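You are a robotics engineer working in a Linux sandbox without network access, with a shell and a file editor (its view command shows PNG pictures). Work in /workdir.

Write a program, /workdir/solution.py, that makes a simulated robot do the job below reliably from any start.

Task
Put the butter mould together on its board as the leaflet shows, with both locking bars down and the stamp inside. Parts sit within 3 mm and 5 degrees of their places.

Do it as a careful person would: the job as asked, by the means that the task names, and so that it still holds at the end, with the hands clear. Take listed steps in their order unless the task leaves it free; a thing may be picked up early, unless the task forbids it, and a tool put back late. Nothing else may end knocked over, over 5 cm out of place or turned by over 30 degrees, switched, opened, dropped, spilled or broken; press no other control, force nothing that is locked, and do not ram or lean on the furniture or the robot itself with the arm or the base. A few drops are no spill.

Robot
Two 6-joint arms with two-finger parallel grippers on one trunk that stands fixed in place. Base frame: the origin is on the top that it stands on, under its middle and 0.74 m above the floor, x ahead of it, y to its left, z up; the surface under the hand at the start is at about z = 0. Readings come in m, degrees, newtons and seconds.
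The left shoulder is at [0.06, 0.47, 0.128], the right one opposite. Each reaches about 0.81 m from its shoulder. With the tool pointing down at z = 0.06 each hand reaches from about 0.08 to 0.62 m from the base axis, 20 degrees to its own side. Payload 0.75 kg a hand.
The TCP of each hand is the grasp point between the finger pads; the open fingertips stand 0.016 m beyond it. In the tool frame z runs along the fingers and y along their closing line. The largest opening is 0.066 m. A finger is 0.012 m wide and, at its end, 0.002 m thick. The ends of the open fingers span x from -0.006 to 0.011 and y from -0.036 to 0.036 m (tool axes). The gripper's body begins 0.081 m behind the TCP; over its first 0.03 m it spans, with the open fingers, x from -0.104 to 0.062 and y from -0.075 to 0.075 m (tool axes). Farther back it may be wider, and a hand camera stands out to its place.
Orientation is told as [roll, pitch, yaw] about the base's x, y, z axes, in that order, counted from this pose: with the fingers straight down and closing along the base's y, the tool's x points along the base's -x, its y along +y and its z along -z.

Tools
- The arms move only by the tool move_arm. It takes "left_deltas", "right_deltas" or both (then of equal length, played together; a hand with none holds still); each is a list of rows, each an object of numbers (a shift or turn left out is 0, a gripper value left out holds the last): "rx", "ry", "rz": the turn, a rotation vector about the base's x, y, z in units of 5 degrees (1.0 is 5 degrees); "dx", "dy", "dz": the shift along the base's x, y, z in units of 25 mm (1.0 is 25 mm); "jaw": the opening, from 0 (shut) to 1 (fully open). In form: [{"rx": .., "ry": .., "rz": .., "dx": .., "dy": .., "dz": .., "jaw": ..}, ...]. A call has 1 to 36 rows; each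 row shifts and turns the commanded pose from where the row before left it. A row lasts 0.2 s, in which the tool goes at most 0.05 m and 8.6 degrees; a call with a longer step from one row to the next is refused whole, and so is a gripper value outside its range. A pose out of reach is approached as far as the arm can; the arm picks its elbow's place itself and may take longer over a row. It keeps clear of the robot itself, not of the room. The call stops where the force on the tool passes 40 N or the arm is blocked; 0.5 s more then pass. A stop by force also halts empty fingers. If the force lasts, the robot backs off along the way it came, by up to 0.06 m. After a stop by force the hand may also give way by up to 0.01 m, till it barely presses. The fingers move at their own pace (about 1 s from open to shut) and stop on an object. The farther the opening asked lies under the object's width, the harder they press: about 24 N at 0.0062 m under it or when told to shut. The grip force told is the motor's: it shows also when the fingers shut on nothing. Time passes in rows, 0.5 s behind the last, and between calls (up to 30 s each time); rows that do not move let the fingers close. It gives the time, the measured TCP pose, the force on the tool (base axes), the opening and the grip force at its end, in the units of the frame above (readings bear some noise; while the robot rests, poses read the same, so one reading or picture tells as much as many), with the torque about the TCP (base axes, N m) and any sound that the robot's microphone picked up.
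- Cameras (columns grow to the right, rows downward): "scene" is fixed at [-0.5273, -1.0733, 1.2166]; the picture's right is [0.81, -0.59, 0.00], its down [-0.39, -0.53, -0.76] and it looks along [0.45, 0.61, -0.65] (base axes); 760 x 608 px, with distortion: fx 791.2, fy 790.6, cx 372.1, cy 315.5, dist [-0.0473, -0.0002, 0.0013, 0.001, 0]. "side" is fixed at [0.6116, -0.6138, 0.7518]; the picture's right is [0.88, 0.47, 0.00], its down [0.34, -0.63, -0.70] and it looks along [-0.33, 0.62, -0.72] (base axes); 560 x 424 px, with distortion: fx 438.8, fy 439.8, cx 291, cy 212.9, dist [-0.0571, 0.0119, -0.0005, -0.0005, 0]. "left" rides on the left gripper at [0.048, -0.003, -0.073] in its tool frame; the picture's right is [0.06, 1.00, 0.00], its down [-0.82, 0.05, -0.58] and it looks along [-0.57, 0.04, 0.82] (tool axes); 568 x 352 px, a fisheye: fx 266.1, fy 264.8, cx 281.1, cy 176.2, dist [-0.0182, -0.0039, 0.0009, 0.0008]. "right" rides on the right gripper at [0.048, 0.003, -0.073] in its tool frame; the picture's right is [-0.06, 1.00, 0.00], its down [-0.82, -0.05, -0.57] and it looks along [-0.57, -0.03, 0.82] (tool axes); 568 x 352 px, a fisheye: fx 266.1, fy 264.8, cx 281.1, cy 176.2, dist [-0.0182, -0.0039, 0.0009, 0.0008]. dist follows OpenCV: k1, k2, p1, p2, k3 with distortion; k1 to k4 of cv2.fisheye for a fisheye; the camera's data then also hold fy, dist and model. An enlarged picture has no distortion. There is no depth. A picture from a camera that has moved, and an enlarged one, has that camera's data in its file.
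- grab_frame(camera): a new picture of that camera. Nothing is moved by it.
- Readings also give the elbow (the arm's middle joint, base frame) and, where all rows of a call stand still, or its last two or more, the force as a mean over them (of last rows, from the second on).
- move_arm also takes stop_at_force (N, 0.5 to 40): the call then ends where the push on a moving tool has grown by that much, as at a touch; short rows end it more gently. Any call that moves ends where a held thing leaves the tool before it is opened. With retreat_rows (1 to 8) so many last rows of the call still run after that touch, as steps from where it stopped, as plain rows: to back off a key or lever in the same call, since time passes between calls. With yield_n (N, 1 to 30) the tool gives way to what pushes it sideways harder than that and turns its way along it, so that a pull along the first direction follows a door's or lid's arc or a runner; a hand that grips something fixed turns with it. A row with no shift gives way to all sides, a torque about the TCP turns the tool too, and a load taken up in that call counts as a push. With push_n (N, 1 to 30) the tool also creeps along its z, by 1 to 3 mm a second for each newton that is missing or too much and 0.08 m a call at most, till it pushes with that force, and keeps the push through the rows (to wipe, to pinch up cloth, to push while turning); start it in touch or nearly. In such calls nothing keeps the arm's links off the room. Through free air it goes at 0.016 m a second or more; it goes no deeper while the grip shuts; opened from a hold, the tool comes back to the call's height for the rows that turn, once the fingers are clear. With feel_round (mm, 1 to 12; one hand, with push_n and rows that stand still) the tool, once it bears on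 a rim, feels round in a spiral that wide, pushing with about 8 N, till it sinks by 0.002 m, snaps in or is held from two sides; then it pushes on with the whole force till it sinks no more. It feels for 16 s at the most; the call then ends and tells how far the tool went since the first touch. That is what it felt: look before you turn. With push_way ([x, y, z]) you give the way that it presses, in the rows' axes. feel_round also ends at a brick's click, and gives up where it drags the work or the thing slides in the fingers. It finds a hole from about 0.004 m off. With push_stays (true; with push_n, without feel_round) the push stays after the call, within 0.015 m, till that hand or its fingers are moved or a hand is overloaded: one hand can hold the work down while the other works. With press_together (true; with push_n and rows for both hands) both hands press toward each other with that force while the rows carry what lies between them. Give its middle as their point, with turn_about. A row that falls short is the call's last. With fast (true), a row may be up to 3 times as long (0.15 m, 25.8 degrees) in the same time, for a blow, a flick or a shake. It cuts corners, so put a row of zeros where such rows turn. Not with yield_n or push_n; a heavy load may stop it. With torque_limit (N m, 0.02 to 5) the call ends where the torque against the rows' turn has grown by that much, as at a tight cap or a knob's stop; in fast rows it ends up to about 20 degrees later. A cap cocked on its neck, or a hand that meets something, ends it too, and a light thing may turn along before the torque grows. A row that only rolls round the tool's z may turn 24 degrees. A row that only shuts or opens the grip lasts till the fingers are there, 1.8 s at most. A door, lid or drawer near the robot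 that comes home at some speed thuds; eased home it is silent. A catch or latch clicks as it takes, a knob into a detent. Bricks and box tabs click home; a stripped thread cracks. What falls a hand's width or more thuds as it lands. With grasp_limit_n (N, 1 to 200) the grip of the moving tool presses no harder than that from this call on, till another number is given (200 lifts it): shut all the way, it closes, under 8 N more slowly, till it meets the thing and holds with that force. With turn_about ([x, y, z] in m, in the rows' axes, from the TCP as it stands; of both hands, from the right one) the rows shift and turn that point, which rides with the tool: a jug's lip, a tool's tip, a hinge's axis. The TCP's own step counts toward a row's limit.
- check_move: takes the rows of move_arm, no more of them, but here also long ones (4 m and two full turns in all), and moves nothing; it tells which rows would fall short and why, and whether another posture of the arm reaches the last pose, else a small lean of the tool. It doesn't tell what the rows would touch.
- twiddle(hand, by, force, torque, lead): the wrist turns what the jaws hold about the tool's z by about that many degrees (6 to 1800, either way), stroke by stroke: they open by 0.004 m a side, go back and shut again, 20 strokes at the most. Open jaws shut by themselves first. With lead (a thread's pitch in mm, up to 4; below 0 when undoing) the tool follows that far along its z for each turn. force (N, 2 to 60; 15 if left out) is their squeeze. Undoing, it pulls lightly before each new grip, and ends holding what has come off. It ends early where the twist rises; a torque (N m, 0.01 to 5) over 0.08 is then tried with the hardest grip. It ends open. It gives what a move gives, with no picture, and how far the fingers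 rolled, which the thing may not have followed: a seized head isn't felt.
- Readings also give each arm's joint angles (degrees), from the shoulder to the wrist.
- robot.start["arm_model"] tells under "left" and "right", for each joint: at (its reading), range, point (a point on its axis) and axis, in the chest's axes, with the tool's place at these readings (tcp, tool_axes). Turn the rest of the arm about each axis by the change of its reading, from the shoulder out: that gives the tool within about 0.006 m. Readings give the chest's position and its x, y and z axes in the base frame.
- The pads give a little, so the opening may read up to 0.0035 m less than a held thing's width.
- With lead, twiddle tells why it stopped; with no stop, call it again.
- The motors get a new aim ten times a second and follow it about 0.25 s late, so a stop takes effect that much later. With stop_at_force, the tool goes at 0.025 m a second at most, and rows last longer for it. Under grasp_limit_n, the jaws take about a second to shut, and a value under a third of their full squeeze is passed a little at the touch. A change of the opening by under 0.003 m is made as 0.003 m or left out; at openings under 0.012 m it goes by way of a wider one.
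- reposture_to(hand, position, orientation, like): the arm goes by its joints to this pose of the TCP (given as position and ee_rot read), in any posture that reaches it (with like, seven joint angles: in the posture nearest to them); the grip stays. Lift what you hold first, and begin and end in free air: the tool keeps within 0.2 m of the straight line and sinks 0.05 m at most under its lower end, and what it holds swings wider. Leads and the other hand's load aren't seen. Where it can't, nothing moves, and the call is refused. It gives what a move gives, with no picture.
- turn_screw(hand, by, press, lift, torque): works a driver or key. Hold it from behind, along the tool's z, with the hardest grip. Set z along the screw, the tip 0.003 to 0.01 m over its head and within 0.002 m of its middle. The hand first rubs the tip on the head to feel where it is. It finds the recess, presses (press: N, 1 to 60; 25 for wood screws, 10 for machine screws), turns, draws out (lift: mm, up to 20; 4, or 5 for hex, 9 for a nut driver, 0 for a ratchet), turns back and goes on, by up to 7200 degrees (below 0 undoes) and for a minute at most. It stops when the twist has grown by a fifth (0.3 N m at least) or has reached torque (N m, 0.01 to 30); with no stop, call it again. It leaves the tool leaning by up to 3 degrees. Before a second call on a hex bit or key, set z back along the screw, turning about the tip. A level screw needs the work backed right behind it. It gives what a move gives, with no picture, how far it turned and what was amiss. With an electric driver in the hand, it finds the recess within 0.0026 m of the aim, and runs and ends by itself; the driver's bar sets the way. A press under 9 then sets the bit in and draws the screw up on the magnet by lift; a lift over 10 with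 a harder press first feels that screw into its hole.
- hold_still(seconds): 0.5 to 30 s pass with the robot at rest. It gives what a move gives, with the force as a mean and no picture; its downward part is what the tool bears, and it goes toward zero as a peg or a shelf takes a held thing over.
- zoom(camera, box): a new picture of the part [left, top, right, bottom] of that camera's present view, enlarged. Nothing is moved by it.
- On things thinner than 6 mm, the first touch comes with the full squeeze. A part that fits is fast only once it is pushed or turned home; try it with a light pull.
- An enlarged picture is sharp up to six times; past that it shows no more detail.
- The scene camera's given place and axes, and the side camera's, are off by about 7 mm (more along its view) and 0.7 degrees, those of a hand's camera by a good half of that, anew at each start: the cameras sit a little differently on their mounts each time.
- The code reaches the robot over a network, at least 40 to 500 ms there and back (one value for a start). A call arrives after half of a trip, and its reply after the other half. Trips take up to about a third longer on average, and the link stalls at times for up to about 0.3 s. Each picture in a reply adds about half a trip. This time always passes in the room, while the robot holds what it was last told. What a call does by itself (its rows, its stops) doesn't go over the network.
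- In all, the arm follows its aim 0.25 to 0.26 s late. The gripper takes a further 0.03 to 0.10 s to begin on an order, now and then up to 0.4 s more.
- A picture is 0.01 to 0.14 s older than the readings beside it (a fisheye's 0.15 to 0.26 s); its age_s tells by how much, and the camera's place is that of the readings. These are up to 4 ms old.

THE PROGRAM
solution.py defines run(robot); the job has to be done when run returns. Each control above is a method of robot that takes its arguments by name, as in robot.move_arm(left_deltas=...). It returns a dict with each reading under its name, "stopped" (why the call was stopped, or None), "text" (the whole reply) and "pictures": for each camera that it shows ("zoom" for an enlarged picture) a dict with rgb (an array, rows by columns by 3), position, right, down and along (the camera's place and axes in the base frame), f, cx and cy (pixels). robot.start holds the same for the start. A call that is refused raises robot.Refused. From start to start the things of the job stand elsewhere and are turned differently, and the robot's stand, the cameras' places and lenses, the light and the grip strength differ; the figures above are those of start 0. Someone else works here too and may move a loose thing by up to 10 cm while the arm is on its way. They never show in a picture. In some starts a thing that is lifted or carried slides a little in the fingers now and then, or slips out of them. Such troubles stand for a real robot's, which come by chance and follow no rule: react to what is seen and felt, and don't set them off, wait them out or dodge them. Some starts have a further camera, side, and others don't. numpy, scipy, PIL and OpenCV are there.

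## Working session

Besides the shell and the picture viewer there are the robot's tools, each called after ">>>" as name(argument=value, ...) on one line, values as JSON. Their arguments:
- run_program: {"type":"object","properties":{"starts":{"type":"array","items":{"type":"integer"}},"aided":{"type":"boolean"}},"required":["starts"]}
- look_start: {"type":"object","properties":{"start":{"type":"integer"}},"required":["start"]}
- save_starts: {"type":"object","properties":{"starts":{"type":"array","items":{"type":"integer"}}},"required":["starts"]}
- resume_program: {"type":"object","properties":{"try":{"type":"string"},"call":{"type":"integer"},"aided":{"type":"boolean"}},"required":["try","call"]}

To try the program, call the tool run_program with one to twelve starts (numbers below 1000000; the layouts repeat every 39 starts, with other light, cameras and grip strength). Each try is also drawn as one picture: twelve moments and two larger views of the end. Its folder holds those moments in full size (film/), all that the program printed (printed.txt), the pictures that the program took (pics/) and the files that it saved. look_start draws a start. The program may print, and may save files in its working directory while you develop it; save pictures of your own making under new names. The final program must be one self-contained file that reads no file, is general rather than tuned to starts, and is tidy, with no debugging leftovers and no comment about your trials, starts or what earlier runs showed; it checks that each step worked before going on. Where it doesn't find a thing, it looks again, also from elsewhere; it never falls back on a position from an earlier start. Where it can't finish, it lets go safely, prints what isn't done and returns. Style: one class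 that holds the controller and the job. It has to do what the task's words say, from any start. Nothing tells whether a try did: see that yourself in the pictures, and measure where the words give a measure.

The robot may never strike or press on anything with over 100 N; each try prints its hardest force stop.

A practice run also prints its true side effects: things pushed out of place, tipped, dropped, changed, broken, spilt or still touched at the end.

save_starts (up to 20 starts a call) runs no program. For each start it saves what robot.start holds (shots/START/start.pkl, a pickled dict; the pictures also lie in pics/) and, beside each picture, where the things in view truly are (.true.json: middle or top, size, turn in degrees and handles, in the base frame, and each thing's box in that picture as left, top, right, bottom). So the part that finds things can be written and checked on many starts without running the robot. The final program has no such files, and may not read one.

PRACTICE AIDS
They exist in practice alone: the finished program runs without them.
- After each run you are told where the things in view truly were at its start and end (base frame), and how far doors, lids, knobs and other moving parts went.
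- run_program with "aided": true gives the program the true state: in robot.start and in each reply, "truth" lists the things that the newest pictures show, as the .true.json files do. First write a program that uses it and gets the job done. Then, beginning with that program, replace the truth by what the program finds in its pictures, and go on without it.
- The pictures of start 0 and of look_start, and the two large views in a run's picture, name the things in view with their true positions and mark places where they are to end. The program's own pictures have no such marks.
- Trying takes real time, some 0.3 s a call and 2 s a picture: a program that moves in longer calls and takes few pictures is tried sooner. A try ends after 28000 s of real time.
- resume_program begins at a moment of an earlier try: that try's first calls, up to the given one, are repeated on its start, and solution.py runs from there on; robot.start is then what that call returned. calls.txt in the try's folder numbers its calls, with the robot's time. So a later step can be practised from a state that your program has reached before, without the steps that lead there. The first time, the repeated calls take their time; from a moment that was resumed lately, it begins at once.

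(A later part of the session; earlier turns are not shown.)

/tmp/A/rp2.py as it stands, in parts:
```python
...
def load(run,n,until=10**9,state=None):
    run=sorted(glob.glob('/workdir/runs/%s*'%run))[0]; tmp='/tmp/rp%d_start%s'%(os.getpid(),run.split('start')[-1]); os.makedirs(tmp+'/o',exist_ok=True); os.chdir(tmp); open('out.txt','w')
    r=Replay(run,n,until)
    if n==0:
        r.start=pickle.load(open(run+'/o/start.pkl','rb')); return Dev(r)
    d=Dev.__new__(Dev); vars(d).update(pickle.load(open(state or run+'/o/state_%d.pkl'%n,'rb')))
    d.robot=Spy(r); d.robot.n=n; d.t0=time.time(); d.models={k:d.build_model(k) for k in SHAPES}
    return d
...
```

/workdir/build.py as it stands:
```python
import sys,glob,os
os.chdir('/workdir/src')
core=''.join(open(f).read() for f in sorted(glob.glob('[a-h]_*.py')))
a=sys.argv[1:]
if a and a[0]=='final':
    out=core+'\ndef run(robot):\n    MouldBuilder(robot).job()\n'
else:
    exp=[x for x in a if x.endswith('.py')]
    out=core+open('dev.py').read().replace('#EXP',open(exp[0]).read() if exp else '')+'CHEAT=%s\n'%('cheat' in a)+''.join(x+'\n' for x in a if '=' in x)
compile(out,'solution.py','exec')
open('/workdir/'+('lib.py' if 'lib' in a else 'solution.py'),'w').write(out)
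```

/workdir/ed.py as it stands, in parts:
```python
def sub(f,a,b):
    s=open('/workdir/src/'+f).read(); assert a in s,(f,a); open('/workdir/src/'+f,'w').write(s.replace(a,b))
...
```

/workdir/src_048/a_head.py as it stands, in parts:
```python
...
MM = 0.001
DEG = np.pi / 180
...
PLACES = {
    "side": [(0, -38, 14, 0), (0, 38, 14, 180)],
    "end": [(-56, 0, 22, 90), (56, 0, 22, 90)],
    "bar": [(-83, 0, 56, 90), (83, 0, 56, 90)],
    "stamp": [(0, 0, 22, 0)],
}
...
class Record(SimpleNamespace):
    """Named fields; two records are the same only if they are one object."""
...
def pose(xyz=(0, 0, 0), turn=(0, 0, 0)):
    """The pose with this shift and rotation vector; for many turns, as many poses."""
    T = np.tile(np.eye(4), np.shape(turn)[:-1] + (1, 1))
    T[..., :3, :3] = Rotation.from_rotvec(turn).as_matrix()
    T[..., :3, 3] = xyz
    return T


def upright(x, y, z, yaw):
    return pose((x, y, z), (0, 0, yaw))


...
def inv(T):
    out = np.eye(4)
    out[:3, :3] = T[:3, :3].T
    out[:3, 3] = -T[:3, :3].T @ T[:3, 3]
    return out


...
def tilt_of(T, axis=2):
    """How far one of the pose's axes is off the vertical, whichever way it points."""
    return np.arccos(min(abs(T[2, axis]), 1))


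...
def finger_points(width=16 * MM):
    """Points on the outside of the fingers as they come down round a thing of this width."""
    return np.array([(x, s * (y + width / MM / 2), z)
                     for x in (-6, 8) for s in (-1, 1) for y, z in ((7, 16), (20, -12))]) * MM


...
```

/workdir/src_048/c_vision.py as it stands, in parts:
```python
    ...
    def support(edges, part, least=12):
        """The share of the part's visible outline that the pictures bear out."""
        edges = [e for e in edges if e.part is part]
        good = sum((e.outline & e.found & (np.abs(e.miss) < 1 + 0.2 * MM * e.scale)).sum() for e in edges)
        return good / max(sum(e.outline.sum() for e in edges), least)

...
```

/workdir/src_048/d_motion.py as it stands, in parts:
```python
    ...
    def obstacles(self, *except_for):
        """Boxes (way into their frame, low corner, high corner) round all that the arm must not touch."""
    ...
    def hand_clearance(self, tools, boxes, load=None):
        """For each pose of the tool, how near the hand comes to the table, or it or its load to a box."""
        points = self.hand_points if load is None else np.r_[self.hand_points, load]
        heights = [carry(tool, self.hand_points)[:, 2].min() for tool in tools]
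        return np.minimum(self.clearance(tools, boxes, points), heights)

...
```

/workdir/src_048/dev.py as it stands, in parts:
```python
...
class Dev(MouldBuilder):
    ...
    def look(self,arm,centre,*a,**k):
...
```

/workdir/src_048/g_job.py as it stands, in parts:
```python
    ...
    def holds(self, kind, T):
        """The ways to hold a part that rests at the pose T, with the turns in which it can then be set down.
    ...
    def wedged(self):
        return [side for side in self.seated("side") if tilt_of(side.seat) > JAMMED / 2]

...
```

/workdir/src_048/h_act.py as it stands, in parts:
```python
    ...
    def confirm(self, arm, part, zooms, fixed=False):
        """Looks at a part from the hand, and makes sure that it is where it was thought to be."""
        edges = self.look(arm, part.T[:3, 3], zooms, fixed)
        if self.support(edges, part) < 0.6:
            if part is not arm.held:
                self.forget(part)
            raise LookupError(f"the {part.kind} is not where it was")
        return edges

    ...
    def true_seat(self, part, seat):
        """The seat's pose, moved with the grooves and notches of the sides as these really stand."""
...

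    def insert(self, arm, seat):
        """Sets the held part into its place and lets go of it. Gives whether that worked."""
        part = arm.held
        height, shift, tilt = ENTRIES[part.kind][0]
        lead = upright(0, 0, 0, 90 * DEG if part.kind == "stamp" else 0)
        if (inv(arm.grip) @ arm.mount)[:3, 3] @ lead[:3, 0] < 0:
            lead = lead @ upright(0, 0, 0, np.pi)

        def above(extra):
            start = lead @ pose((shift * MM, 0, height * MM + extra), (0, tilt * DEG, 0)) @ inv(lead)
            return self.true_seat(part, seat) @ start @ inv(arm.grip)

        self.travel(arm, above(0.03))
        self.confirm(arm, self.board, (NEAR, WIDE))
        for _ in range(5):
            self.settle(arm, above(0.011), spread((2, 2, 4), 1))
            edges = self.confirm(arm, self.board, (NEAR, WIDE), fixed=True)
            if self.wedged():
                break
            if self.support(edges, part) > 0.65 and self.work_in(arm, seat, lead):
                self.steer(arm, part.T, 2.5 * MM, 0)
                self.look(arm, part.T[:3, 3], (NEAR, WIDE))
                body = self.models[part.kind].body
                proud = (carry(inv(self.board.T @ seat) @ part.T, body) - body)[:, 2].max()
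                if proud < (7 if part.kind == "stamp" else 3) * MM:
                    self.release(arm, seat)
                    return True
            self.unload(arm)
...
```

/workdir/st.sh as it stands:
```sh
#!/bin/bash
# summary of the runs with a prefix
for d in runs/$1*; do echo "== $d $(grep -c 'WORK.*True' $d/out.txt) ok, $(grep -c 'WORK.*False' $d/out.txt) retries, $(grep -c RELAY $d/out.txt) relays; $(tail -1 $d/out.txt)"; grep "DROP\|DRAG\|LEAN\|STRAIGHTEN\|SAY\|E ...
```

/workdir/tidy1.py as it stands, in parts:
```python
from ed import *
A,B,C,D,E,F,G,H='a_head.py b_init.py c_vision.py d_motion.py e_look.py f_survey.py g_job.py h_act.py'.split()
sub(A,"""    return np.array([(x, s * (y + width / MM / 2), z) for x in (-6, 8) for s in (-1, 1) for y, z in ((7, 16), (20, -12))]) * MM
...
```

View /workdir/runs/049_start400/o/0077.jpg

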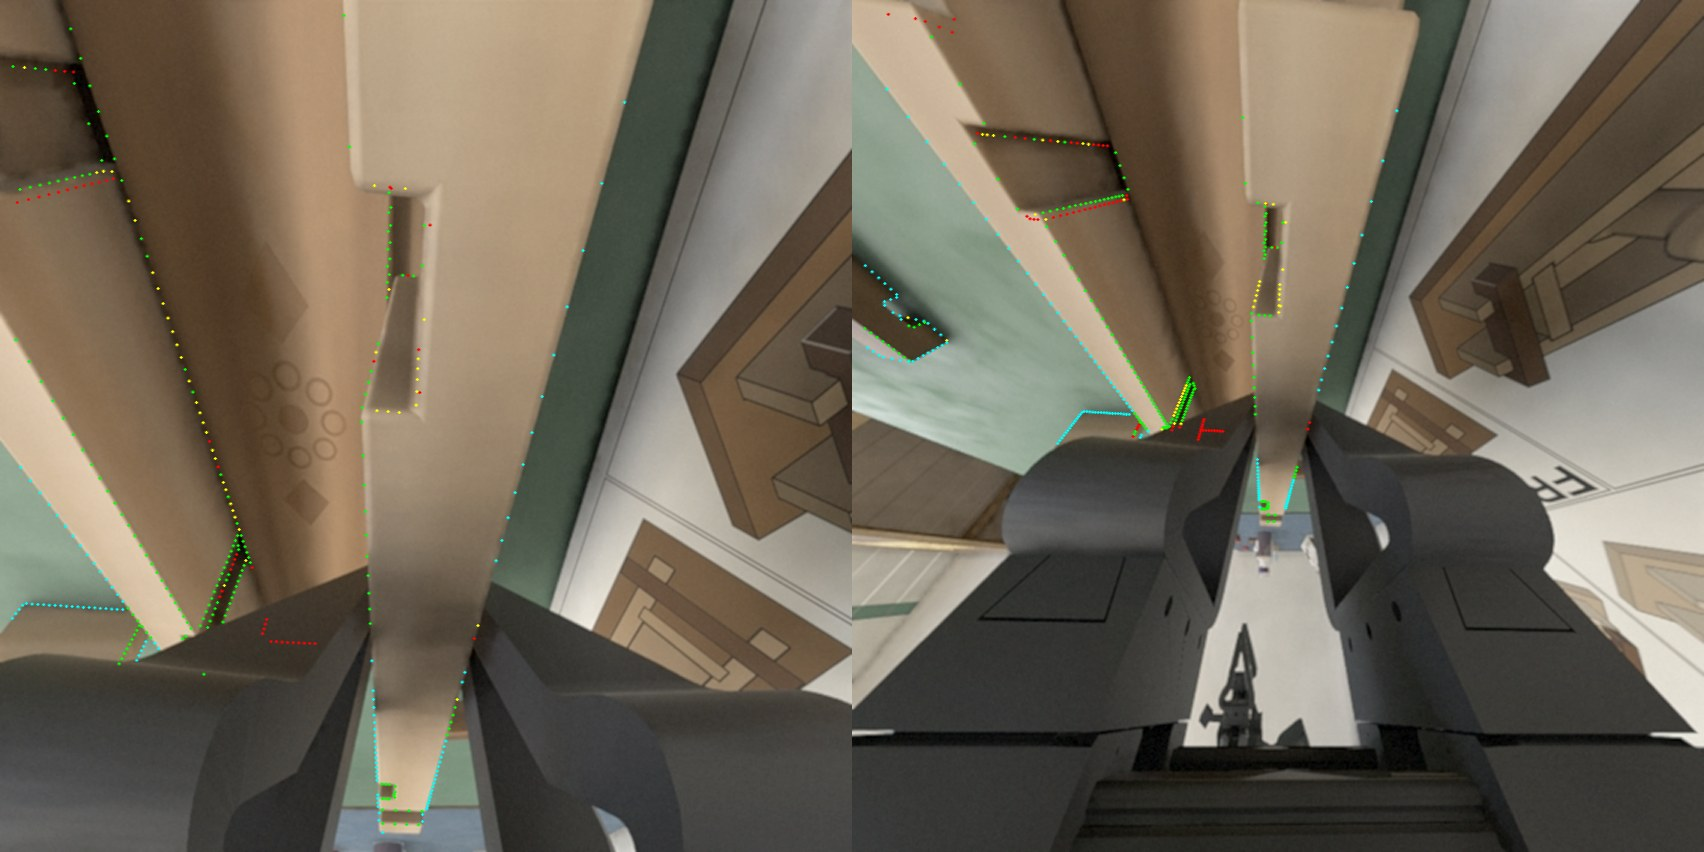

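```bash
cd /workdir; python3 - <<'E'
from ed import *
sub('h_act.py','''        edges = self.look(arm, part.T[:3, 3], zooms, fixed)
        if self.support(edges, part) < 0.6:
            if part is not arm.held:''','''        edges = self.look(arm, part.T[:3, 3], zooms, fixed)
        if self.support(edges, part) < 0.6:
            if arm.held and part is self.board and not fixed:
                return self.confirm(arm, part, zooms, fixed=True)
            if part is not arm.held:''')
sub('h_act.py','''            if self.wedged():
                break
            if self.support(edges, part) > 0.65''','''            if self.wedged() or not self.room_for_hand(arm, seat):
                break
            if self.support(edges, part) > 0.65''')
sub('h_act.py','''    def insert(self, arm, seat):''','''    def room_for_hand(self, arm, seat):
        """Whether the hand stays off the mould with the part in its place, as the part may have slid in the fingers."""
        tool = self.true_seat(arm.held, seat) @ inv(arm.grip)
        return self.hand_clearance([tool], self.obstacles(arm.held), finger_points(arm.hold.width))[0] > 0

    def insert(self, arm, seat):''')
E
python3 build.py lib; cat rp2.py; cat eq.py
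```

```text
"""Offline replay of a recorded run: d=load(run,N) gives the controller as it was at PLAN after call N."""
from lib import *
import glob,lib
class Stop(BaseException): pass
class Replay:
    class Refused(Exception): pass
    def __init__(s,run,n,until):
        s.rec={}; f=open(run+'/o/rec.pkl','rb'); s.n=n; s.until=until; s.start={}
        try:
            while 1: r=pickle.load(f); s.rec[r[0]]=r
        except EOFError: pass
        zs=[k for k in s.rec if s.rec[k][1]=='zoom']; files=sorted(glob.glob(run+'/pics/*zoom.png'),key=lambda p:int(os.path.basename(p).split('_')[0]))
        s.png=dict(zip(zs[::-1],files[::-1]))
    def __getattr__(s,k):
        def f(**a):
            s.n+=1
            if s.n>s.until: raise Stop('until')
            n,kk,aa,r=s.rec[s.n]
            if kk!=k: raise Stop('diverged at %d: %s vs %s'%(n,k,kk))
            if k=='zoom': r['pictures']['zoom']['rgb']=cv2.imread(s.png[n])[:,:,::-1].copy()
            return r
        return f
def load(run,n,until=10**9,state=None):
    run=sorted(glob.glob('/workdir/runs/%s*'%run))[0]; tmp='/tmp/rp%d_start%s'%(os.getpid(),run.split('start')[-1]); os.makedirs(tmp+'/o',exist_ok=True); os.chdir(tmp); open('out.txt','w')
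    r=Replay(run,n,until)
    if n==0:
        r.start=pickle.load(open(run+'/o/start.pkl','rb')); return Dev(r)
    d=Dev.__new__(Dev); vars(d).update(pickle.load(open(state or run+'/o/state_%d.pkl'%n,'rb')))
    d.robot=Spy(r); d.robot.n=n; d.t0=time.time(); d.models={k:d.build_model(k) for k in SHAPES}
    return d
def go(d):
    try: d.move_part(d.left_to_do()[0])
    except Stop as e: print('stop',e)
    except LookupError as e: print('LookupError',e)
    print(open('out.txt').read())
import sys
from rp2 import *
import rp2
def flat(x):
    if isinstance(x,dict): return [v for k in sorted(x) for v in flat(x[k])]
    if isinstance(x,(list,tuple)): return [v for y in x for v in flat(y)]
    return [x] if isinstance(x,(int,float)) else []
worst=[0,0]
old=Replay.__getattr__
def ga(s,k):
    f=old(s,k)
    def g(**a):
        if s.n+1 not in s.rec: raise Stop('end of record')
        r=f(**a); A,B=flat(a),flat(s.rec[s.n][2])
        d=np.abs(np.subtract(A,B)).max() if len(A)==len(B) else 99
        if d>worst[0]: worst[:]=d,s.n
        if d>0.05: raise Stop('args differ at %d by %g'%(s.n,d))
        return r
    return g
Replay.__getattr__=ga
d=load(sys.argv[1],0)
try: d.job()
except Stop as e: print('stop',e)
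print(sys.argv[1],'calls',d.robot.n,'of',len(d.robot.r.rec),'worst',worst)
```

```bash
cd /workdir; cat > t16.py <<'E'
from rp2 import *
d=load('049_start412',0); d.leaflet=None
B=upright(.3,0,0,np.pi/2); d.board.T=B
seq=[(k,upright(x*MM,y*MM,z*MM,t*DEG)) for k in PLACES for x,y,z,t in PLACES[k]]
for i,(k,seat) in enumerate(seq):
    d.parts=[d.board]+[Record(kind=kk,T=B@s,seat=s) for kk,s in seq[:i]]
    boxes=d.obstacles(); H=d.holds(k,np.eye(4)); out=[]
    c=d.hand_clearance([B@seat@h.T for h in H],boxes,finger_points(H[0].width)); c0=d.hand_clearance([B@seat@h.T for h in H],boxes)
    ok=c0>4*MM
    print(k,len(H),ok.sum(),'min with fingers %.1f'%(c[ok].min()/MM), 'worst',[(np.round(h.T[:3,3]/MM).tolist(),round(tilt_of(h.T)/DEG)) for h,a,b in zip(H,c,ok) if b and a<1*MM][:6])
    h=min(H,key=lambda h:tilt_of(h.T)+h.cost)
    print('   slide x',[(s,round(d.hand_clearance([B@seat@pose((s*MM,0,0))@h.T],boxes,finger_points(h.width))[0]/MM,1)) for s in(-35,-25,-20,-15,0,15,20,25,35)])
    print('   slide z',[(s,round(d.hand_clearance([B@seat@pose((0,0,s*MM))@h.T],boxes,finger_points(h.width))[0]/MM,1)) for s in(-6,-3,0,10,20)])
E
python3 t16.py
```

```text
side 48 48 min with fingers 15.1 worst []
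   slide x [(-35, np.float64(17.0)), (-25, np.float64(17.0)), (-20, np.float64(17.0)), (-15, np.float64(17.0)), (0, np.float64(17.0)), (15, np.float64(17.0)), (20, np.float64(17.0)), (25, np.float64(17.0)), (35, np.float64(17.0))]
   slide z [(-6, np.float64(11.0)), (-3, np.float64(14.0)), (0, np.float64(17.0)), (10, np.float64(27.0)), (20, np.float64(37.0))]
side 48 48 min with fingers 15.1 worst []
   slide x [(-35, np.float64(17.0)), (-25, np.float64(17.0)), (-20, np.float64(17.0)), (-15, np.float64(17.0)), (0, np.float64(17.0)), (15, np.float64(17.0)), (20, np.float64(17.0)), (25, np.float64(17.0)), (35, np.float64(17.0))]
   slide z [(-6, np.float64(11.0)), (-3, np.float64(14.0)), (0, np.float64(17.0)), (10, np.float64(27.0)), (20, np.float64(37.0))]
end 18 18 min with fingers 7.6 worst []
   slide x [(-35, np.float64(-3.0)), (-25, np.float64(-3.0)), (-20, np.float64(2.0)), (-15, np.float64(7.0)), (0, np.float64(22.0)), (15, np.float64(9.0)), (20, np.float64(4.0)), (25, np.float64(-1.0)), (35, np.float64(-5.0))]
   slide z [(-6, np.float64(16.0)), (-3, np.float64(19.0)), (0, np.float64(22.0)), (10, np.float64(22.0)), (20, np.float64(22.0))]
end 18 18 min with fingers 7.6 worst []
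   slide x [(-35, np.float64(-3.0)), (-25, np.float64(-3.0)), (-20, np.float64(2.0)), (-15, np.float64(7.0)), (0, np.float64(22.0)), (15, np.float64(9.0)), (20, np.float64(4.0)), (25, np.float64(-1.0)), (35, np.float64(-5.0))]
   slide z [(-6, np.float64(16.0)), (-3, np.float64(19.0)), (0, np.float64(22.0)), (10, np.float64(22.0)), (20, np.float64(22.0))]
bar 54 54 min with fingers 4.7 worst []
   slide x [(-35, np.float64(-3.0)), (-25, np.float64(-3.0)), (-20, np.float64(2.0)), (-15, np.float64(6.0)), (0, np.float64(6.0)), (15, np.float64(6.0)), (20, np.float64(4.0)), (25, np.float64(-1.0)), (35, np.float64(-5.0))]
   slide z [(-6, np.float64(6.0)), (-3, np.float64(6.0)), (0, np.float64(6.0)), (10, np.float64(6.1)), (20, np.float64(12.5))]
bar 54 54 min with fingers 4.7 worst []
   slide x [(-35, np.float64(-3.0)), (-25, np.float64(-3.0)), (-20, np.float64(2.0)), (-15, np.float64(6.0)), (0, np.float64(6.0)), (15, np.float64(6.0)), (20, np.float64(4.0)), (25, np.float64(-1.0)), (35, np.float64(-5.0))]
   slide z [(-6, np.float64(6.0)), (-3, np.float64(6.0)), (0, np.float64(6.0)), (10, np.float64(6.1)), (20, np.float64(12.5))]
stamp 108 108 min with fingers 7.7 worst []
   slide x [(-35, np.float64(8.6)), (-25, np.float64(8.6)), (-20, np.float64(8.6)), (-15, np.float64(8.6)), (0, np.float64(8.6)), (15, np.float64(8.6)), (20, np.float64(8.6)), (25, np.float64(8.6)), (35, np.float64(8.6))]
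   slide z [(-6, np.float64(7.0)), (-3, np.float64(7.3)), (0, np.float64(8.6)), (10, np.float64(16.6)), (20, np.float64(26.0))]
```

```bash
cd /workdir; awk 'length>120' src/[a-h]_*.py; python3 build.py "RESUME=('049_start401',556)" "SETBACKS=14"; tail -2 solution.py
```

```text
RESUME=('049_start401',556)
SETBACKS=14
```

>>> resume_program(try="049_start401", call=556)

```text
start 401: the program ran to its end; ended at 968 s after 142 calls; force stops 0; side effects: none; picture: runs/050_start401/film.png
truly, at the start (base frame, m): mould board middle [0.293, 0.047, 0.011], turned -86.0 degrees; grooved mould side middle [0.37, 0.433, 0.03], turned 13.0 degrees; mould end middle [0.163, -0.197, 0.026], turned -84.0 degrees; notched locking bar middle [0.411, -0.082, 0.014], turned 14.0 degrees; grooved mould side middle [0.442, 0.164, 0.03], turned 67.0 degrees; mould end middle [0.286, -0.169, 0.026], turned -89.0 degrees; notched locking bar middle [0.337, -0.256, 0.014], turned 7.0 degrees; butter stamp middle [0.089, 0.285, 0.042], turned 102.0 degrees; mould leaflet middle [0.622, -0.013, 0.133], turned -89.0 degrees
truly, at the end (base frame, m): mould board middle [0.293, 0.049, 0.011], turned -86.0 degrees; grooved mould side middle [0.255, 0.047, 0.044], turned -87.0 degrees; mould end middle [0.289, 0.106, 0.048], turned -87.0 degrees; notched locking bar middle [0.298, -0.034, 0.07], turned -87.0 degrees; grooved mould side middle [0.331, 0.051, 0.044], turned 94.0 degrees; mould end middle [0.296, -0.007, 0.048], turned -87.0 degrees; notched locking bar middle [0.288, 0.133, 0.07], turned 93.0 degrees; butter stamp middle [0.292, 0.051, 0.064], turned 93.0 degrees
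Looking again: the bar slipped out of the fingers.
The mould is put together.
```

```bash
cd /workdir; sleep 1; grep -v -E ' step' runs/050_start401/out.txt | cut -c1-200 | head -40
```

```text
 556    0 PLAN bar left lean 8>8 up [0. 0. 1.] [ 0.  0. 25.] from [0.436 0.072] to [0.29  0.135 0.056] 
 562   10   look l 2 d [  1.53   1.75  -2.85 |  0.33   0.51  -0.25]  bo1.00 si1.00 ba1.00 si0.85 en0.58 ba0.69
 564   12   look l 1 d [  0.20  -0.00   0.25 | -0.03  -0.03   0.02]  bo0.88 ba0.33 ba0.68 si0.00
 570   23   look l 2 d [ -0.01   0.02   0.09 |  0.09  -0.02   0.00] grip [-14.88  -0.48  -0.79 |  0.24   0.40  -0.37] bo1.00 ba0.80 si0.71 ba*0.78 en0.94 si0.94
 574   34   look l 2 d [ -0.67  -0.54  -0.30 | -0.64  -0.04  -0.02] grip [  1.68   0.04   0.33 | -0.05  -0.26  -0.06] en0.98 bo1.00 si1.00 ba1.00 si0.99 en0.98 ba*0.82
 582   51   look l 4 d [ -0.65   0.12  -0.01 | -0.01  -0.11   0.03] grip [-20.88  -0.18   0.02 | -0.36  -0.16  -0.02] bo1.00 si0.99 si0.90 en0.96 ba*0.99 en0.97 ba1.00
 584   63 FORGET bar [0.319 0.204 0.131]
 584   63   STOPPED the bar slipped out of the fingers stopped in row 23 (left hand): the held thing left the tool; the commanded pose is now the measured one
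 584   63 SAY Looking again: the bar slipped out of the fingers.
 596   86 SCAN llssssrrxxxx lost [] bo(296,53,-86) st(96,237,102) ba(277,276,113)
 596   87 PLAN bar left lean 0>0 up [-0. -0.  1.] [ 0.  0. 25.] from [0.277 0.276] to [0.29  0.136 0.056] 
 600   93   look l 2 d [  0.09   1.09  -0.98 | -0.11  -0.04   0.16]  bo1.00 si0.95 en0.97 st0.94 ba1.00
 602   95   look l 1 d [  0.37   0.05  -0.02 |  0.10  -0.03   0.07]  bo1.00 si0.89 ba1.00
 607  102   look l 2 d [  0.12   0.06   0.30 | -0.05  -0.10  -0.01] grip [  0.00   0.25   0.13 |  0.29   0.18  -0.12] bo0.78 si0.96 ba*0.99 en0.67 st1.00
 611  110   look l 2 d [  0.46  -2.08  -0.42 | -0.01  -0.04  -0.09] grip [  0.03  -0.03  -0.03 | -0.01  -0.10  -0.05] en0.98 bo0.99 si0.70 ba1.00 si0.98 en0.90 ba*0.98
 616  118   look l 4 d [ -0.18   0.43  -0.08 | -0.04  -0.04  -0.08] grip [ -0.05   0.07   0.27 |  0.12  -0.25   0.01] en0.98 bo1.00 si0.91 si0.99 en0.90 ba*0.98 ba1.00
 631  148 WORK bar True calls 15
 634  153   look l 2 d [  0.33   0.13   0.21 |  0.07   0.03   0.04] grip [  0.02  -0.12  -0.13 | -0.05   0.17   0.09] bo1.00 si0.88 si1.00 en0.83 ba*0.99 en0.95 ba1.00
 634  153 RELEASE [  0.88  -0.67   0.10 | -0.47   0.06  -0.49] [-1.2  2.8 15.7] board [295.3  52.6]
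 639  161   look l 2 d [ -0.16  -0.17  -0.10 | -0.04  -0.09  -0.09]  en0.94 bo0.95 si0.85 ba1.00 si0.99 en0.85 st0.33 ba0.98
 639  161 PLAN stamp left lean 0>0 up [0. 0. 1.] [ 0.  0. 73.] from [0.096 0.237] to [0.296 0.053 0.022] 
 643  168   look l 2 d [ -1.13   4.34  -1.47 |  0.20   0.62  -0.04]  bo1.00 si0.92 st0.93 ba0.98
 645  171   look l 1 d [  0.23  -0.16   0.44 |  0.00   0.03   0.03]  bo1.00 en0.58 st0.96 ba0.96 si0.08
 650  178   look l 2 d [ -0.02  -0.04   0.11 | -0.01   0.01  -0.01] grip [  0.24  -0.38  -0.29 |  0.35  -0.14  -0.00] bo1.00 si0.94 ba1.00 st*0.98 en0.42
 654  185   look l 2 d [ -1.58  -2.01   0.37 |  0.51  -0.12  -0.06] grip [ -0.12   0.28  -0.10 |  0.23   0.05  -0.12] bo0.99 si0.88 ba0.08 si0.92 en0.97 ba0.96 st*0.94
 661  196   look l 4 d [ -0.15   0.32   0.30 | -0.50  -0.32   0.12] grip [ -0.02  -0.16   0.30 | -0.15   0.12   0.08] bo0.99 si0.94 ba0.97 si0.96 en1.00 ba0.96 st*0.91 en1.00
 687  237 WORK stamp True calls 26
 690  245   look l 2 d [ -0.12  -0.22   0.23 |  0.15   0.25   0.04] grip [  0.72  -0.51  -0.09 | -0.47  -0.62   1.36] en1.00 si0.85 ba1.00 si0.96 en1.00 ba0.98 st*0.90 bo1.00
 690  245 RELEASE [  1.25  -0.44  -0.10 | -0.17  -0.61   1.12] [-1.   0.6  8.3] board [295.7  52.8]
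 695  252   look l 2 d [  0.15  -0.00   0.10 |  0.02  -0.05  -0.01]  en0.98 bo0.91 si0.74 ba0.94 si0.98 en0.98 st0.92 ba0.98
 695  252 SAY The mould is put together.
 698  258 END sim 967.400 robot wall 231.543
```

```bash
cd /workdir; ls runs | tail -3; grep -n "room_for_hand\|fixed=True)" src/h_act.py; python3 build.py "RESUME=('049_start400',62)" "SETBACKS=14"; tail -2 solution.py
```

```text
049_start406
049_start412
050_start401
8:                return self.confirm(arm, part, zooms, fixed=True)
119:    def room_for_hand(self, arm, seat):
140:            edges = self.confirm(arm, self.board, (NEAR, WIDE), fixed=True)
141:            if self.wedged() or not self.room_for_hand(arm, seat):
159:            self.look(arm, arm.held.T[:3, 3], (NEAR, WIDE), fixed=True)
RESUME=('049_start400',62)
SETBACKS=14
```

>>> resume_program(try="049_start400", call=62)

```text
start 400: the program ran to its end; ended at 576 s after 379 calls; force stops 0; side effects: none; picture: runs/051_start400/film.png
truly, at the start (base frame, m): mould board middle [0.361, -0.025, 0.011], turned 84.0 degrees; grooved mould side middle [0.117, 0.227, 0.03], turned -132.0 degrees; mould end middle [0.203, -0.143, 0.026], turned -98.0 degrees; notched locking bar middle [0.144, 0.017, 0.014], turned 162.0 degrees; grooved mould side middle [0.281, 0.26, 0.03], turned 71.0 degrees; mould end middle [0.268, -0.252, 0.026], turned -79.0 degrees; notched locking bar middle [0.442, -0.27, 0.014], turned -85.0 degrees; butter stamp middle [0.479, 0.33, 0.042], turned -66.0 degrees; mould leaflet middle [0.564, 0.0, 0.133], turned -87.0 degrees
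truly, at the end (base frame, m): mould board middle [0.362, -0.024, 0.011], turned 84.0 degrees; grooved mould side middle [0.324, -0.02, 0.044], turned -96.0 degrees; mould end middle [0.368, 0.032, 0.048], turned 84.0 degrees; notched locking bar middle [0.371, 0.058, 0.07], turned -96.0 degrees; grooved mould side middle [0.4, -0.028, 0.044], turned 84.0 degrees; mould end middle [0.355, -0.08, 0.048], turned -96.0 degrees; notched locking bar middle [0.353, -0.106, 0.07], turned -96.0 degrees; butter stamp middle [0.363, -0.025, 0.064], turned -96.0 degrees
Looking again: the bar is not where it was.
The mould is put together.
```

```bash
cd /workdir; sleep 1; grep -v -E ' step' runs/051_start400/out.txt | cut -c1-200 | head -14; ./st.sh 051
```

```text
  62    0 PLAN side left lean 16>16 up [-0.  0.  1.] [ 0.  0. 41.] from [0.28 0.26] to [ 0.398 -0.03   0.014] 
  66    5   look l 2 d [  3.48   0.60  -2.44 |  0.36  -0.10  -0.20]  si1.00 bo1.00 st1.00
  69    8   look l 1 d [ -0.00  -0.14   0.00 | -0.14   0.02   0.01]  si1.00 bo1.00
  74   15   look l 2 d [  0.00   0.10  -0.14 |  0.05   0.01   0.01] grip [  0.07   0.58   0.13 |  0.05   0.17  -0.01] bo1.00 si*0.98
  78   24   look l 2 d [ -3.90  -2.32   2.41 | -0.00   0.17   0.12] grip [  0.13  -0.04  -0.05 | -0.06   0.06  -0.03] en0.99 si0.86 bo0.53 si*0.96 ba0.98
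  82   29   look l 4 d [ -0.47   0.28  -0.21 | -0.18  -0.13   0.08] grip [ -0.02   0.05  -0.02 |  0.03   0.01   0.00] en0.98 si0.94 bo0.94 si*0.93 ba0.98 en1.00
  89   40   look l 4 d [  0.13   0.07   0.41 | -0.05  -0.15  -0.10] grip [  0.01  -0.05   0.07 | -0.04  -0.02  -0.00] en1.00 si0.94 bo0.94 si*0.95 ba0.92
 102   57 WORK side True calls 13
 105   60   look l 2 d [ -0.18  -0.15  -0.14 | -0.03   0.15  -0.01] grip [  0.12   0.03  -0.04 |  0.02  -0.36  -0.13] si0.67 bo0.77 ba1.00 si*0.93
 105   60 RELEASE [ -0.61  -0.27  -0.04 | -0.03   0.04  -0.04] [-4.4  7.5  3.8] board [360.6 -25.5]
 110   69   look l 2 d [ -0.12   0.12  -0.26 | -0.07  -0.09   0.03]  si1.00 en1.00 si0.91 bo0.91 ba0.94
 110   69 PLAN end right lean 0>0 up [-0. -0.  1.] [ 0.  0. 38.] from [ 0.267 -0.253] to [ 0.355 -0.081  0.022] 
 116   81   look r 2 d [  1.47   0.82  -0.88 |  0.04  -0.13  -0.03]  en1.00 en1.00 bo1.00 ba0.95 si0.25
 118   83   look r 1 d [  0.17   0.14  -0.16 |  0.05  -0.04  -0.00]  en1.00 en1.00 bo1.00 ba0.92
== runs/051_start400 6 ok, 0 retries, 1 relays;  441  783 END sim 576.200 robot wall 700.348
 263  357 SAY Looking again: the bar is not where it was.
```

```bash
cd /workdir; cp -r src src_051; python3 build.py final; wc -l solution.py; awk 'length>120' solution.py; python3 -m py_compile solution.py && echo compiled; grep -n -i -E "open\(|pickle|truth|imwrite|debug|trial|start [0-9]|os\.|sys\." solution.py; grep -n "^class \|^def run" solution.py; tail -12 solution.py; cp solution.py sol_final_a.py
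```

```text
1606 solution.py
compiled
1002:                trial = self.likeness(brood, marks, views, images)
1003:                poses[trial > scores], scores = brood[trial > scores], np.maximum(trial, scores)
1063:                trial = Record(kind=part.kind, T=self.board.T @ seat, seat=seat)
1064:                if part in self.lost and (np.abs(gap(trial.T, part.T)) < spread((30, 30, 150), 45)).all():
1065:                    if self.support(self.adjust([view], [trial], [self.tie(trial)], (3, 2)), trial, 30) > 0.85:
1066:                        part.T, part.seat = trial.T, seat
87:class Record(SimpleNamespace):
209:class MouldBuilder:
1605:def run(robot):
        try:
            for arm in self.arms:
                self.find_mount(arm)
            self.assemble()
            print("The mould is put together.")
        except (RuntimeError, self.robot.Refused) as trouble:
            print(f"Giving up: {trouble}. Not in place: {', '.join(self.left_to_do())}.")
        for arm in self.arms:
            self.put_away(arm)

def run(robot):
    MouldBuilder(robot).job()
```

```bash
cd /workdir; cat src/c_vision.py
```

```text
    # ---- Models and pictures ----

    @staticmethod
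    def build_model(kind):
        """A part as solid boxes, and points along its edges with the two faces that meet there."""
        size, cuts = SHAPES[kind]
        low, high = np.array([-size[0] / 2, -size[1] / 2, 0]), np.array([size[0] / 2, size[1] / 2, size[2]])
        cuts = [np.sort(cut, axis=1) for cut in cuts]
        grid = [np.unique([low[a], high[a]] + [v for cut in cuts for v in cut[a]]) for a in range(3)]
        middles = np.stack(np.meshgrid(*[(g[1:] + g[:-1]) / 2 for g in grid], indexing="ij"), -1)
        solid = np.ones(middles.shape[:3], bool)
        for cut in cuts:
            solid &= ~((middles > cut[:, 0]) & (middles < cut[:, 1])).all(-1)
        boxes = [[[g[i + k] for g, i in zip(grid, cell)] for k in (0, 1)] for cell in np.argwhere(solid)]
        rows, axes = [], np.eye(3)
        for a, b, c in ((0, 1, 2), (1, 2, 0), (2, 0, 1)):
            cells = np.pad(solid, 1).transpose(a, b, c)
            for j, k in itertools.product(range(len(grid[b])), range(len(grid[c]))):
                at = 0
                for around, stretch in itertools.groupby(tuple(q.ravel()) for q in cells[1:-1, j:j + 2, k:k + 2]):
                    start, at = at, at + len(list(stretch))
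                    if sum(around) not in (1, 3):
                        continue
                    convex = sum(around) == 1
                    signs = (np.array(divmod(around.index(convex), 2)) * 2 - 1) * (-1 if convex else 1)
                    first, last = grid[a][start] + 1.5, grid[a][at] - 1.5
                    edge = rows[-1][-1] + 1 if rows else 0
                    for t in np.linspace(first, last, max(3, int((last - first) / 3))):
                        point = axes[a] * t + axes[b] * grid[b][j] + axes[c] * grid[c][k]
                        rows.append(np.r_[point * MM, axes[a], axes[b] * signs[0], axes[c] * signs[1], convex, edge])
        hull, straight = [(low, high)], len(rows)
        if kind == "stamp":
            hull += [((-r, -r, z0), (r, r, z1)) for r, z0, z1 in STAMP_HANDLE]
            boxes += [((-r * a, -r * b, z0), (r * a, r * b, z1)) for r, z0, z1 in STAMP_HANDLE
                      for a, b in ((0.9, 0.4), (0.7, 0.7), (0.4, 0.9))]
            radius, bottom, top = STAMP_HANDLE[-1]
            for (z, up), k in itertools.product(((bottom, -1), (top, 1)), range(36)):
                out, along = upright(0, 0, 0, k * 10 * DEG)[:3, :2].T
                edge = rows[-1][-1] + (k % 6 == 0)
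                rows.append(np.r_[(out * radius + [0, 0, z]) * MM, along, out, 0, 0, up, 1, edge])
        rows = np.array(rows)
        return Record(
            size=np.array(size) * MM, middle=(low + high) / 2 * MM,
            boxes=np.array(boxes) * MM, hull=np.array(hull) * MM,
            core=((low + high) / 2 + lattice((-0.2, 0.2), (-0.25, 0.25), (-0.2, 0.2)) * size) * MM,
            body=np.vstack([box_points(*box, 20) for box in hull]) * MM,
            point=rows[:, :3], along=rows[:, 3:6], face1=rows[:, 6:9], face2=rows[:, 9:12],
            convex=rows[:, 12] > 0, edge=rows[:, 13].astype(int),
            bevel=np.where(np.arange(len(rows)) < straight, BEVEL, KNOB_BEVEL) * rows[:, 12])

    @staticmethod
    def make_view(picture, eye):
        """Sorts a picture's pixels into wood, table, paper and robot."""
        rgb = (picture["rgb"] * eye.gains).astype(np.float32)
        r, g, b = cv2.split(cv2.GaussianBlur(rgb, (0, 0), 0.7))
        tones = cv2.merge([(r + g + b) / 3, 1.5 * (r - g)])
        r, g, b = cv2.split(cv2.GaussianBlur(rgb, (0, 0), 1.0))
        red, blue = (r - g) / (r + g + 6), (g - b) / (g + b + 6)
        wood = (red > 0.025) & (red + blue > 0.12)
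        table = (red < -0.05) & (blue > 0.02)
        dark = (~wood & ~table & (g < 100) | (g < 40) & (np.abs(red) < 0.08)).astype(np.uint8)
        robot = cv2.dilate(cv2.morphologyEx(dark, cv2.MORPH_OPEN, np.ones((5, 5))), np.ones((7, 7))) > 0
        return Record(eye=eye, f=picture["f"], centre=np.array([picture["cx"], picture["cy"]]), rgb=rgb,
                      size=np.array(rgb.shape[1::-1]), tones=tones, wood=wood, table=table, robot=robot,
                      paper=~wood & ~table & (g > 100))

    def snap(self, eye, shares):
        """An enlarged picture of a part of the camera's view, given in shares of its width and height."""
        box = np.clip(shares, 0, 1) * np.tile(eye.first["rgb"].shape[1::-1], 2)
        reply = self.robot.zoom(camera=eye.name, box=[int(round(v)) for v in box])
        return self.make_view(reply["pictures"]["zoom"], eye)

    def snap_around(self, eye, centre, radius):
        """A fixed camera's picture of a ball round the centre, or None where that is out of its view."""
        first, local = eye.first, carry(inv(eye.T), np.asarray(centre))
        size = np.array(first["rgb"].shape[1::-1])
        middle = (local[:2] / local[2] * first["f"] + [first["cx"], first["cy"]]) / size
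        if local[2] < 0.1 or np.abs(middle - 0.5).max() > 0.5:
            return None
        half = np.clip(radius / local[2] * first["f"] / size[0], 1 / 12, 1 / 2)
        middle = np.clip(middle, half, 1 - half)
        return self.snap(eye, np.r_[middle - half, middle + half])

    @staticmethod
    def project(view, points):
        local = carry(inv(view.eye.T), points)
        return local[..., :2] / np.maximum(local[..., 2:], 1e-3) * view.f + view.centre, local

    # ---- Fitting the models to the pictures ----

    def ray_hits(self, origin, points, parts):
        """Where the rays from origin through the points first enter a part; 1 is at the point."""
        first = np.full(len(points), np.inf)
        for part in parts:
            back, boxes = inv(part.T), self.models[part.kind].boxes
            start = carry(back, origin)
            step = 1 / (carry(back, points) - start + 1e-12)
            a, b = (boxes[:, 0].min(0) - start) * step, (boxes[:, 1].max(0) - start) * step
            near = np.flatnonzero(np.minimum(a, b).max(1) < np.maximum(a, b).min(1))
            if len(near):
                a, b = (boxes[:, 0, None] - start) * step[near], (boxes[:, 1, None] - start) * step[near]
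                enter, leave = np.minimum(a, b).max(2), np.maximum(a, b).min(2)
                first[near] = np.minimum(first[near], np.where((enter < leave) & (enter > 0), enter, np.inf).min(0))
        return first

    def visible_edges(self, view, part, parts):
        """The part's edge points that this view shows. Free ones are on its outline, with no part behind."""
        model, R, origin = self.models[part.kind], part.T[:3, :3], view.eye.T[:3, 3]
        point = carry(part.T, model.point)
        uv, local = self.project(view, point)
        sight = unit(origin - point)
        n1, n2 = model.face1 @ R.T, model.face2 @ R.T
        facing = np.sort([(n1 * sight).sum(1), (n2 * sight).sum(1)], axis=0).T
        keep = np.where(model.convex, facing[:, 1], facing[:, 0]) > 0
        keep = np.flatnonzero(keep & (local[:, 2] > 0.02) & (uv > 6).all(1) & (uv < view.size - 7).all(1))
        keep = keep[~view.robot[uv[keep, 1].astype(int), uv[keep, 0].astype(int)]]
        point, sight, n1, n2, facing, local, convex, bevel = (
            x[keep] for x in (point, sight, n1, n2, facing, local, model.convex, model.bevel))
        reach = np.linalg.norm(local, axis=1)
        across = np.cross(model.along[keep] @ R.T, sight)
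        seen = np.linalg.norm(across, axis=1) > 0.25
        across = unit(across) * np.where(((n1 + n2) * across).sum(1) < 0, -1, 1)[:, None]
        outline = convex & (facing[:, 0] <= 0)
        beside = point + across * (outline * 2.5 * reach / view.f)[:, None]
        hit, hit_beside = np.split(self.ray_hits(origin, np.r_[point + (n1 + n2) * 0.1 * MM, beside], parts), 2)
        seen &= (hit > 1 - 0.3 * MM / reach) & (hit_beside > 1 - 1.5 * MM / reach) & (outline | (bevel <= BEVEL))
        point += bevel[:, None] * (np.where(outline[:, None], across, unit(n1 + n2)) - n1 - n2)
        return Record(
            view=view, part=part, point=carry(inv(part.T), point[seen]), edge=model.edge[keep][seen],
            normal=unit((across @ view.eye.T[:3, :3])[seen, :2]), scale=view.f / local[seen, 2],
            outline=outline[seen], free=(outline & np.isinf(hit_beside))[seen])

    def match_edges(self, e, span):
        """Looks across each edge point, as far as span pixels, for the step in brightness or from wood to table."""
        e.uv = self.project(e.view, carry(e.part.T, e.point))[0]
        steps = np.arange(-np.ceil(span) - 2, np.ceil(span) + 2.01, 0.5)
        line = e.uv[:, None] + steps[:, None] * e.normal[:, None]
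        tangent = e.normal[:, None, ::-1] * [1, -1]
        profile = sum(cv2.remap(e.view.tones, (line + k * tangent).astype(np.float32), None, cv2.INTER_LINEAR,
                                borderMode=cv2.BORDER_REPLICATE) for k in (-1.5, 0, 1.5)) / 3
        slope = (profile[:, 3:] + profile[:, 2:-1] - profile[:, 1:-2] - profile[:, :-3]) / 2
        by_colour = e.free & (sample(e.view.paper.astype(np.float32), line[:, -1]) < 0.5)
        strength = np.where(by_colour[:, None], np.maximum(-slope[..., 1], 0), np.linalg.norm(slope, axis=2))
        middle, at = strength[:, 1:-1], (steps[4:-1] + steps[1:-4]) / 2
        peak = (middle >= strength[:, :-2]) & (middle > strength[:, 2:]) & (middle > 2)
        best = (peak * np.minimum(middle, 25) * np.exp(-(at / span) ** 2)).argmax(1)
        rows = np.arange(len(best))
        before, e.strength, after = (strength[rows, best + k] for k in range(3))
        e.miss = at[best] + 0.25 * (before - after) / np.minimum(before - 2 * e.strength + after, -1e-6)
        e.found = peak[rows, best] & (np.abs(e.miss) <= span)
        e.target = e.uv + e.normal * e.miss[:, None]
        return e

    def edges_of(self, views, parts):
        everything = list(parts) + without(self.parts, parts)
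        edges = [self.visible_edges(view, part, everything) for view in views for part in parts]
        return [e for e in edges if len(e.point)]

    def adjust(self, views, parts, ties, spans):
        """Moves cameras and parts till the models' edges lie on the pictures' edges.

        Each tie (body, base, expected, doubt) frees a body and holds it near an expected pose, which
        counts from the base, or from the table where that is None. Gives the matched edges.
        """
        bodies = list(dict.fromkeys(tie[0] for tie in ties))
        columns = {body: slice(6 * k, 6 * k + 6) for k, body in enumerate(bodies)}
        for index, span in enumerate(spans):
            if index % 2 == 0:
                edges = self.edges_of(views, parts)
            for e in edges:
                self.match_edges(e, span)
            for step in range(3):
                terms = [self.edge_term(e, span, span / (2 + 2 * step)) for e in edges]
                terms += [self.tie_term(*tie) for tie in ties]
                H, g = np.eye(6 * len(bodies)) * 1e-6, np.zeros(6 * len(bodies))
                for miss, weight, slopes in terms:
                    slopes = [(columns[body], J) for body, J in slopes if body in columns]
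                    for rows, J in slopes:
                        g[rows] += J.T @ (weight * miss)
                        for cols, K in slopes:
                            H[rows, cols] += J.T @ (K * weight[:, None])
                for body, move in zip(bodies, -np.linalg.solve(H, g).reshape(-1, 6)):
                    body.T = body.T @ pose(move[:3], move[3:])
        return [self.match_edges(e, 2.5) for e in self.edges_of(views, parts)]

    def edge_term(self, e, span, width):
        view, part = e.view, e.part
        uv, local = self.project(view, carry(part.T, e.point))
        miss = ((uv - e.target) * e.normal).sum(1)
        slope = np.c_[e.normal, -(e.normal * local[:, :2]).sum(1) / local[:, 2]] * (view.f / local[:, 2:])
        own = slope @ view.eye.T[:3, :3].T @ part.T[:3, :3]
        sigma = np.hypot(0.3, 0.12 * MM * e.scale) * np.where(e.outline, 1, 2) + 0.1 * max(span - 3, 0)
        weight = (e.found & (e.free | (span <= 4))) * np.minimum(e.strength / 8, 1) / sigma ** 2
        weight /= np.sqrt(np.maximum(np.bincount(e.edge)[e.edge], 3))
        weight /= (1 + (miss / np.maximum(1.5 * sigma, width)) ** 2) ** 2
        return miss, weight, [(view.eye, -np.c_[slope, np.cross(local, slope)]),
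                              (part, np.c_[own, np.cross(e.point, own)])]

    @staticmethod
    def tie_term(body, base, expected, doubt):
        home = expected if base is None else base.T @ expected
        slopes = [(body, np.kron(np.eye(2), home[:3, :3].T @ body.T[:3, :3]))]
        if base is not None:
            J = np.kron(np.eye(2), -expected[:3, :3].T)
            J[:3, 3:] = -expected[:3, :3].T @ np.cross(np.eye(3), carry(inv(base.T), body.T[:3, 3])).T
            slopes.append((base, J))
        return gap(home, body.T), doubt ** -2.0, slopes

    @staticmethod
    def support(edges, part, least=12):
        """The share of the part's visible outline that the pictures bear out."""
        edges = [e for e in edges if e.part is part]
        good = sum((e.outline & e.found & (np.abs(e.miss) < 1 + 0.2 * MM * e.scale)).sum() for e in edges)
        return good / max(sum(e.outline.sum() for e in edges), least)

    def turn_eye(self, view, parts, limit):
        """Turns a camera by up to limit, so that the parts' outlines lie between wood and table."""
        edges = self.edges_of([view], parts)
        if sum(e.free.sum() for e in edges) < 20:
            return
        uv = np.vstack([self.project(view, carry(e.part.T, e.point[e.free]))[0] for e in edges])
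        normal = np.vstack([e.normal[e.free] for e in edges])
        step = limit / 7
        margin = max(2.0, step * view.f)
        wood, table = (cv2.GaussianBlur(mask.astype(np.float32), (0, 0), margin / 2)
                       for mask in (view.wood, view.table + 0.6 * view.paper))
        turns = lattice(np.arange(-7, 8), np.arange(-7, 8), np.arange(-6, 7, 2)) * step
        matrices = Rotation.from_rotvec(turns).as_matrix()

        def seen(image, side):
            rays = np.c_[(uv + side * margin * normal - view.centre) / view.f, np.ones(len(uv))] @ matrices
            return sample(image, rays[..., :2] / rays[..., 2:] * view.f + view.centre)

        score = (seen(wood, -1) * seen(table, 1)).mean(1)
        best = np.argmax(score * (1 - 0.15 * (turns ** 2).sum(1) / limit ** 2))
        if score[best] > 0.2:
            view.eye.T = view.eye.T @ pose(turn=turns[best])

    def find_mount(self, arm):
        """Finds where the camera truly sits on the hand, from the open fingers in its picture."""
        view = self.snap(arm.eye, NEAR)
        corners = np.array(FINGER_OUTLINE) * MM + [0, arm.opening / 2, 0]
        point = np.vstack([np.linspace(a, b, n + 2)[1:-1] for a, b, n in zip(corners, corners[1:], (30, 0, 10, 30))])
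        along = np.repeat(np.diff(corners, axis=0), (30, 0, 10, 30), axis=0)
        point, along = np.r_[point, point * [1, -1, 1]], np.r_[along, -along * [1, -1, 1]]
        brightness = np.log(view.rgb.mean(2) + 20)
        shift = np.zeros(3)
        for step, count in ((2.0, 8), (0.7, 4), (0.25, 4), (0.1, 3)):
            margin = 1 + 2 * step
            image = cv2.GaussianBlur(brightness, (0, 0), margin / 2)
            shifts = shift + lattice(*[np.arange(-count, count + 1) * step * MM] * 3)
            local = (point - arm.mount[:3, 3] - shifts[:, None]) @ arm.mount[:3, :3]
            uv = local[..., :2] / local[..., 2:] * view.f + view.centre
            normal = unit(np.cross(local, along @ arm.mount[:3, :3])[..., :2])
            inside, outside = (sample(image, uv + side * margin * normal, np.nan) for side in (-1, 1))
            contrast = np.nan_to_num(np.tanh(2 * (outside - inside)))
            shift = shifts[contrast.sum(1).argmax()]
        arm.mount = pose(shift) @ arm.mount
        self.update(arm)
```

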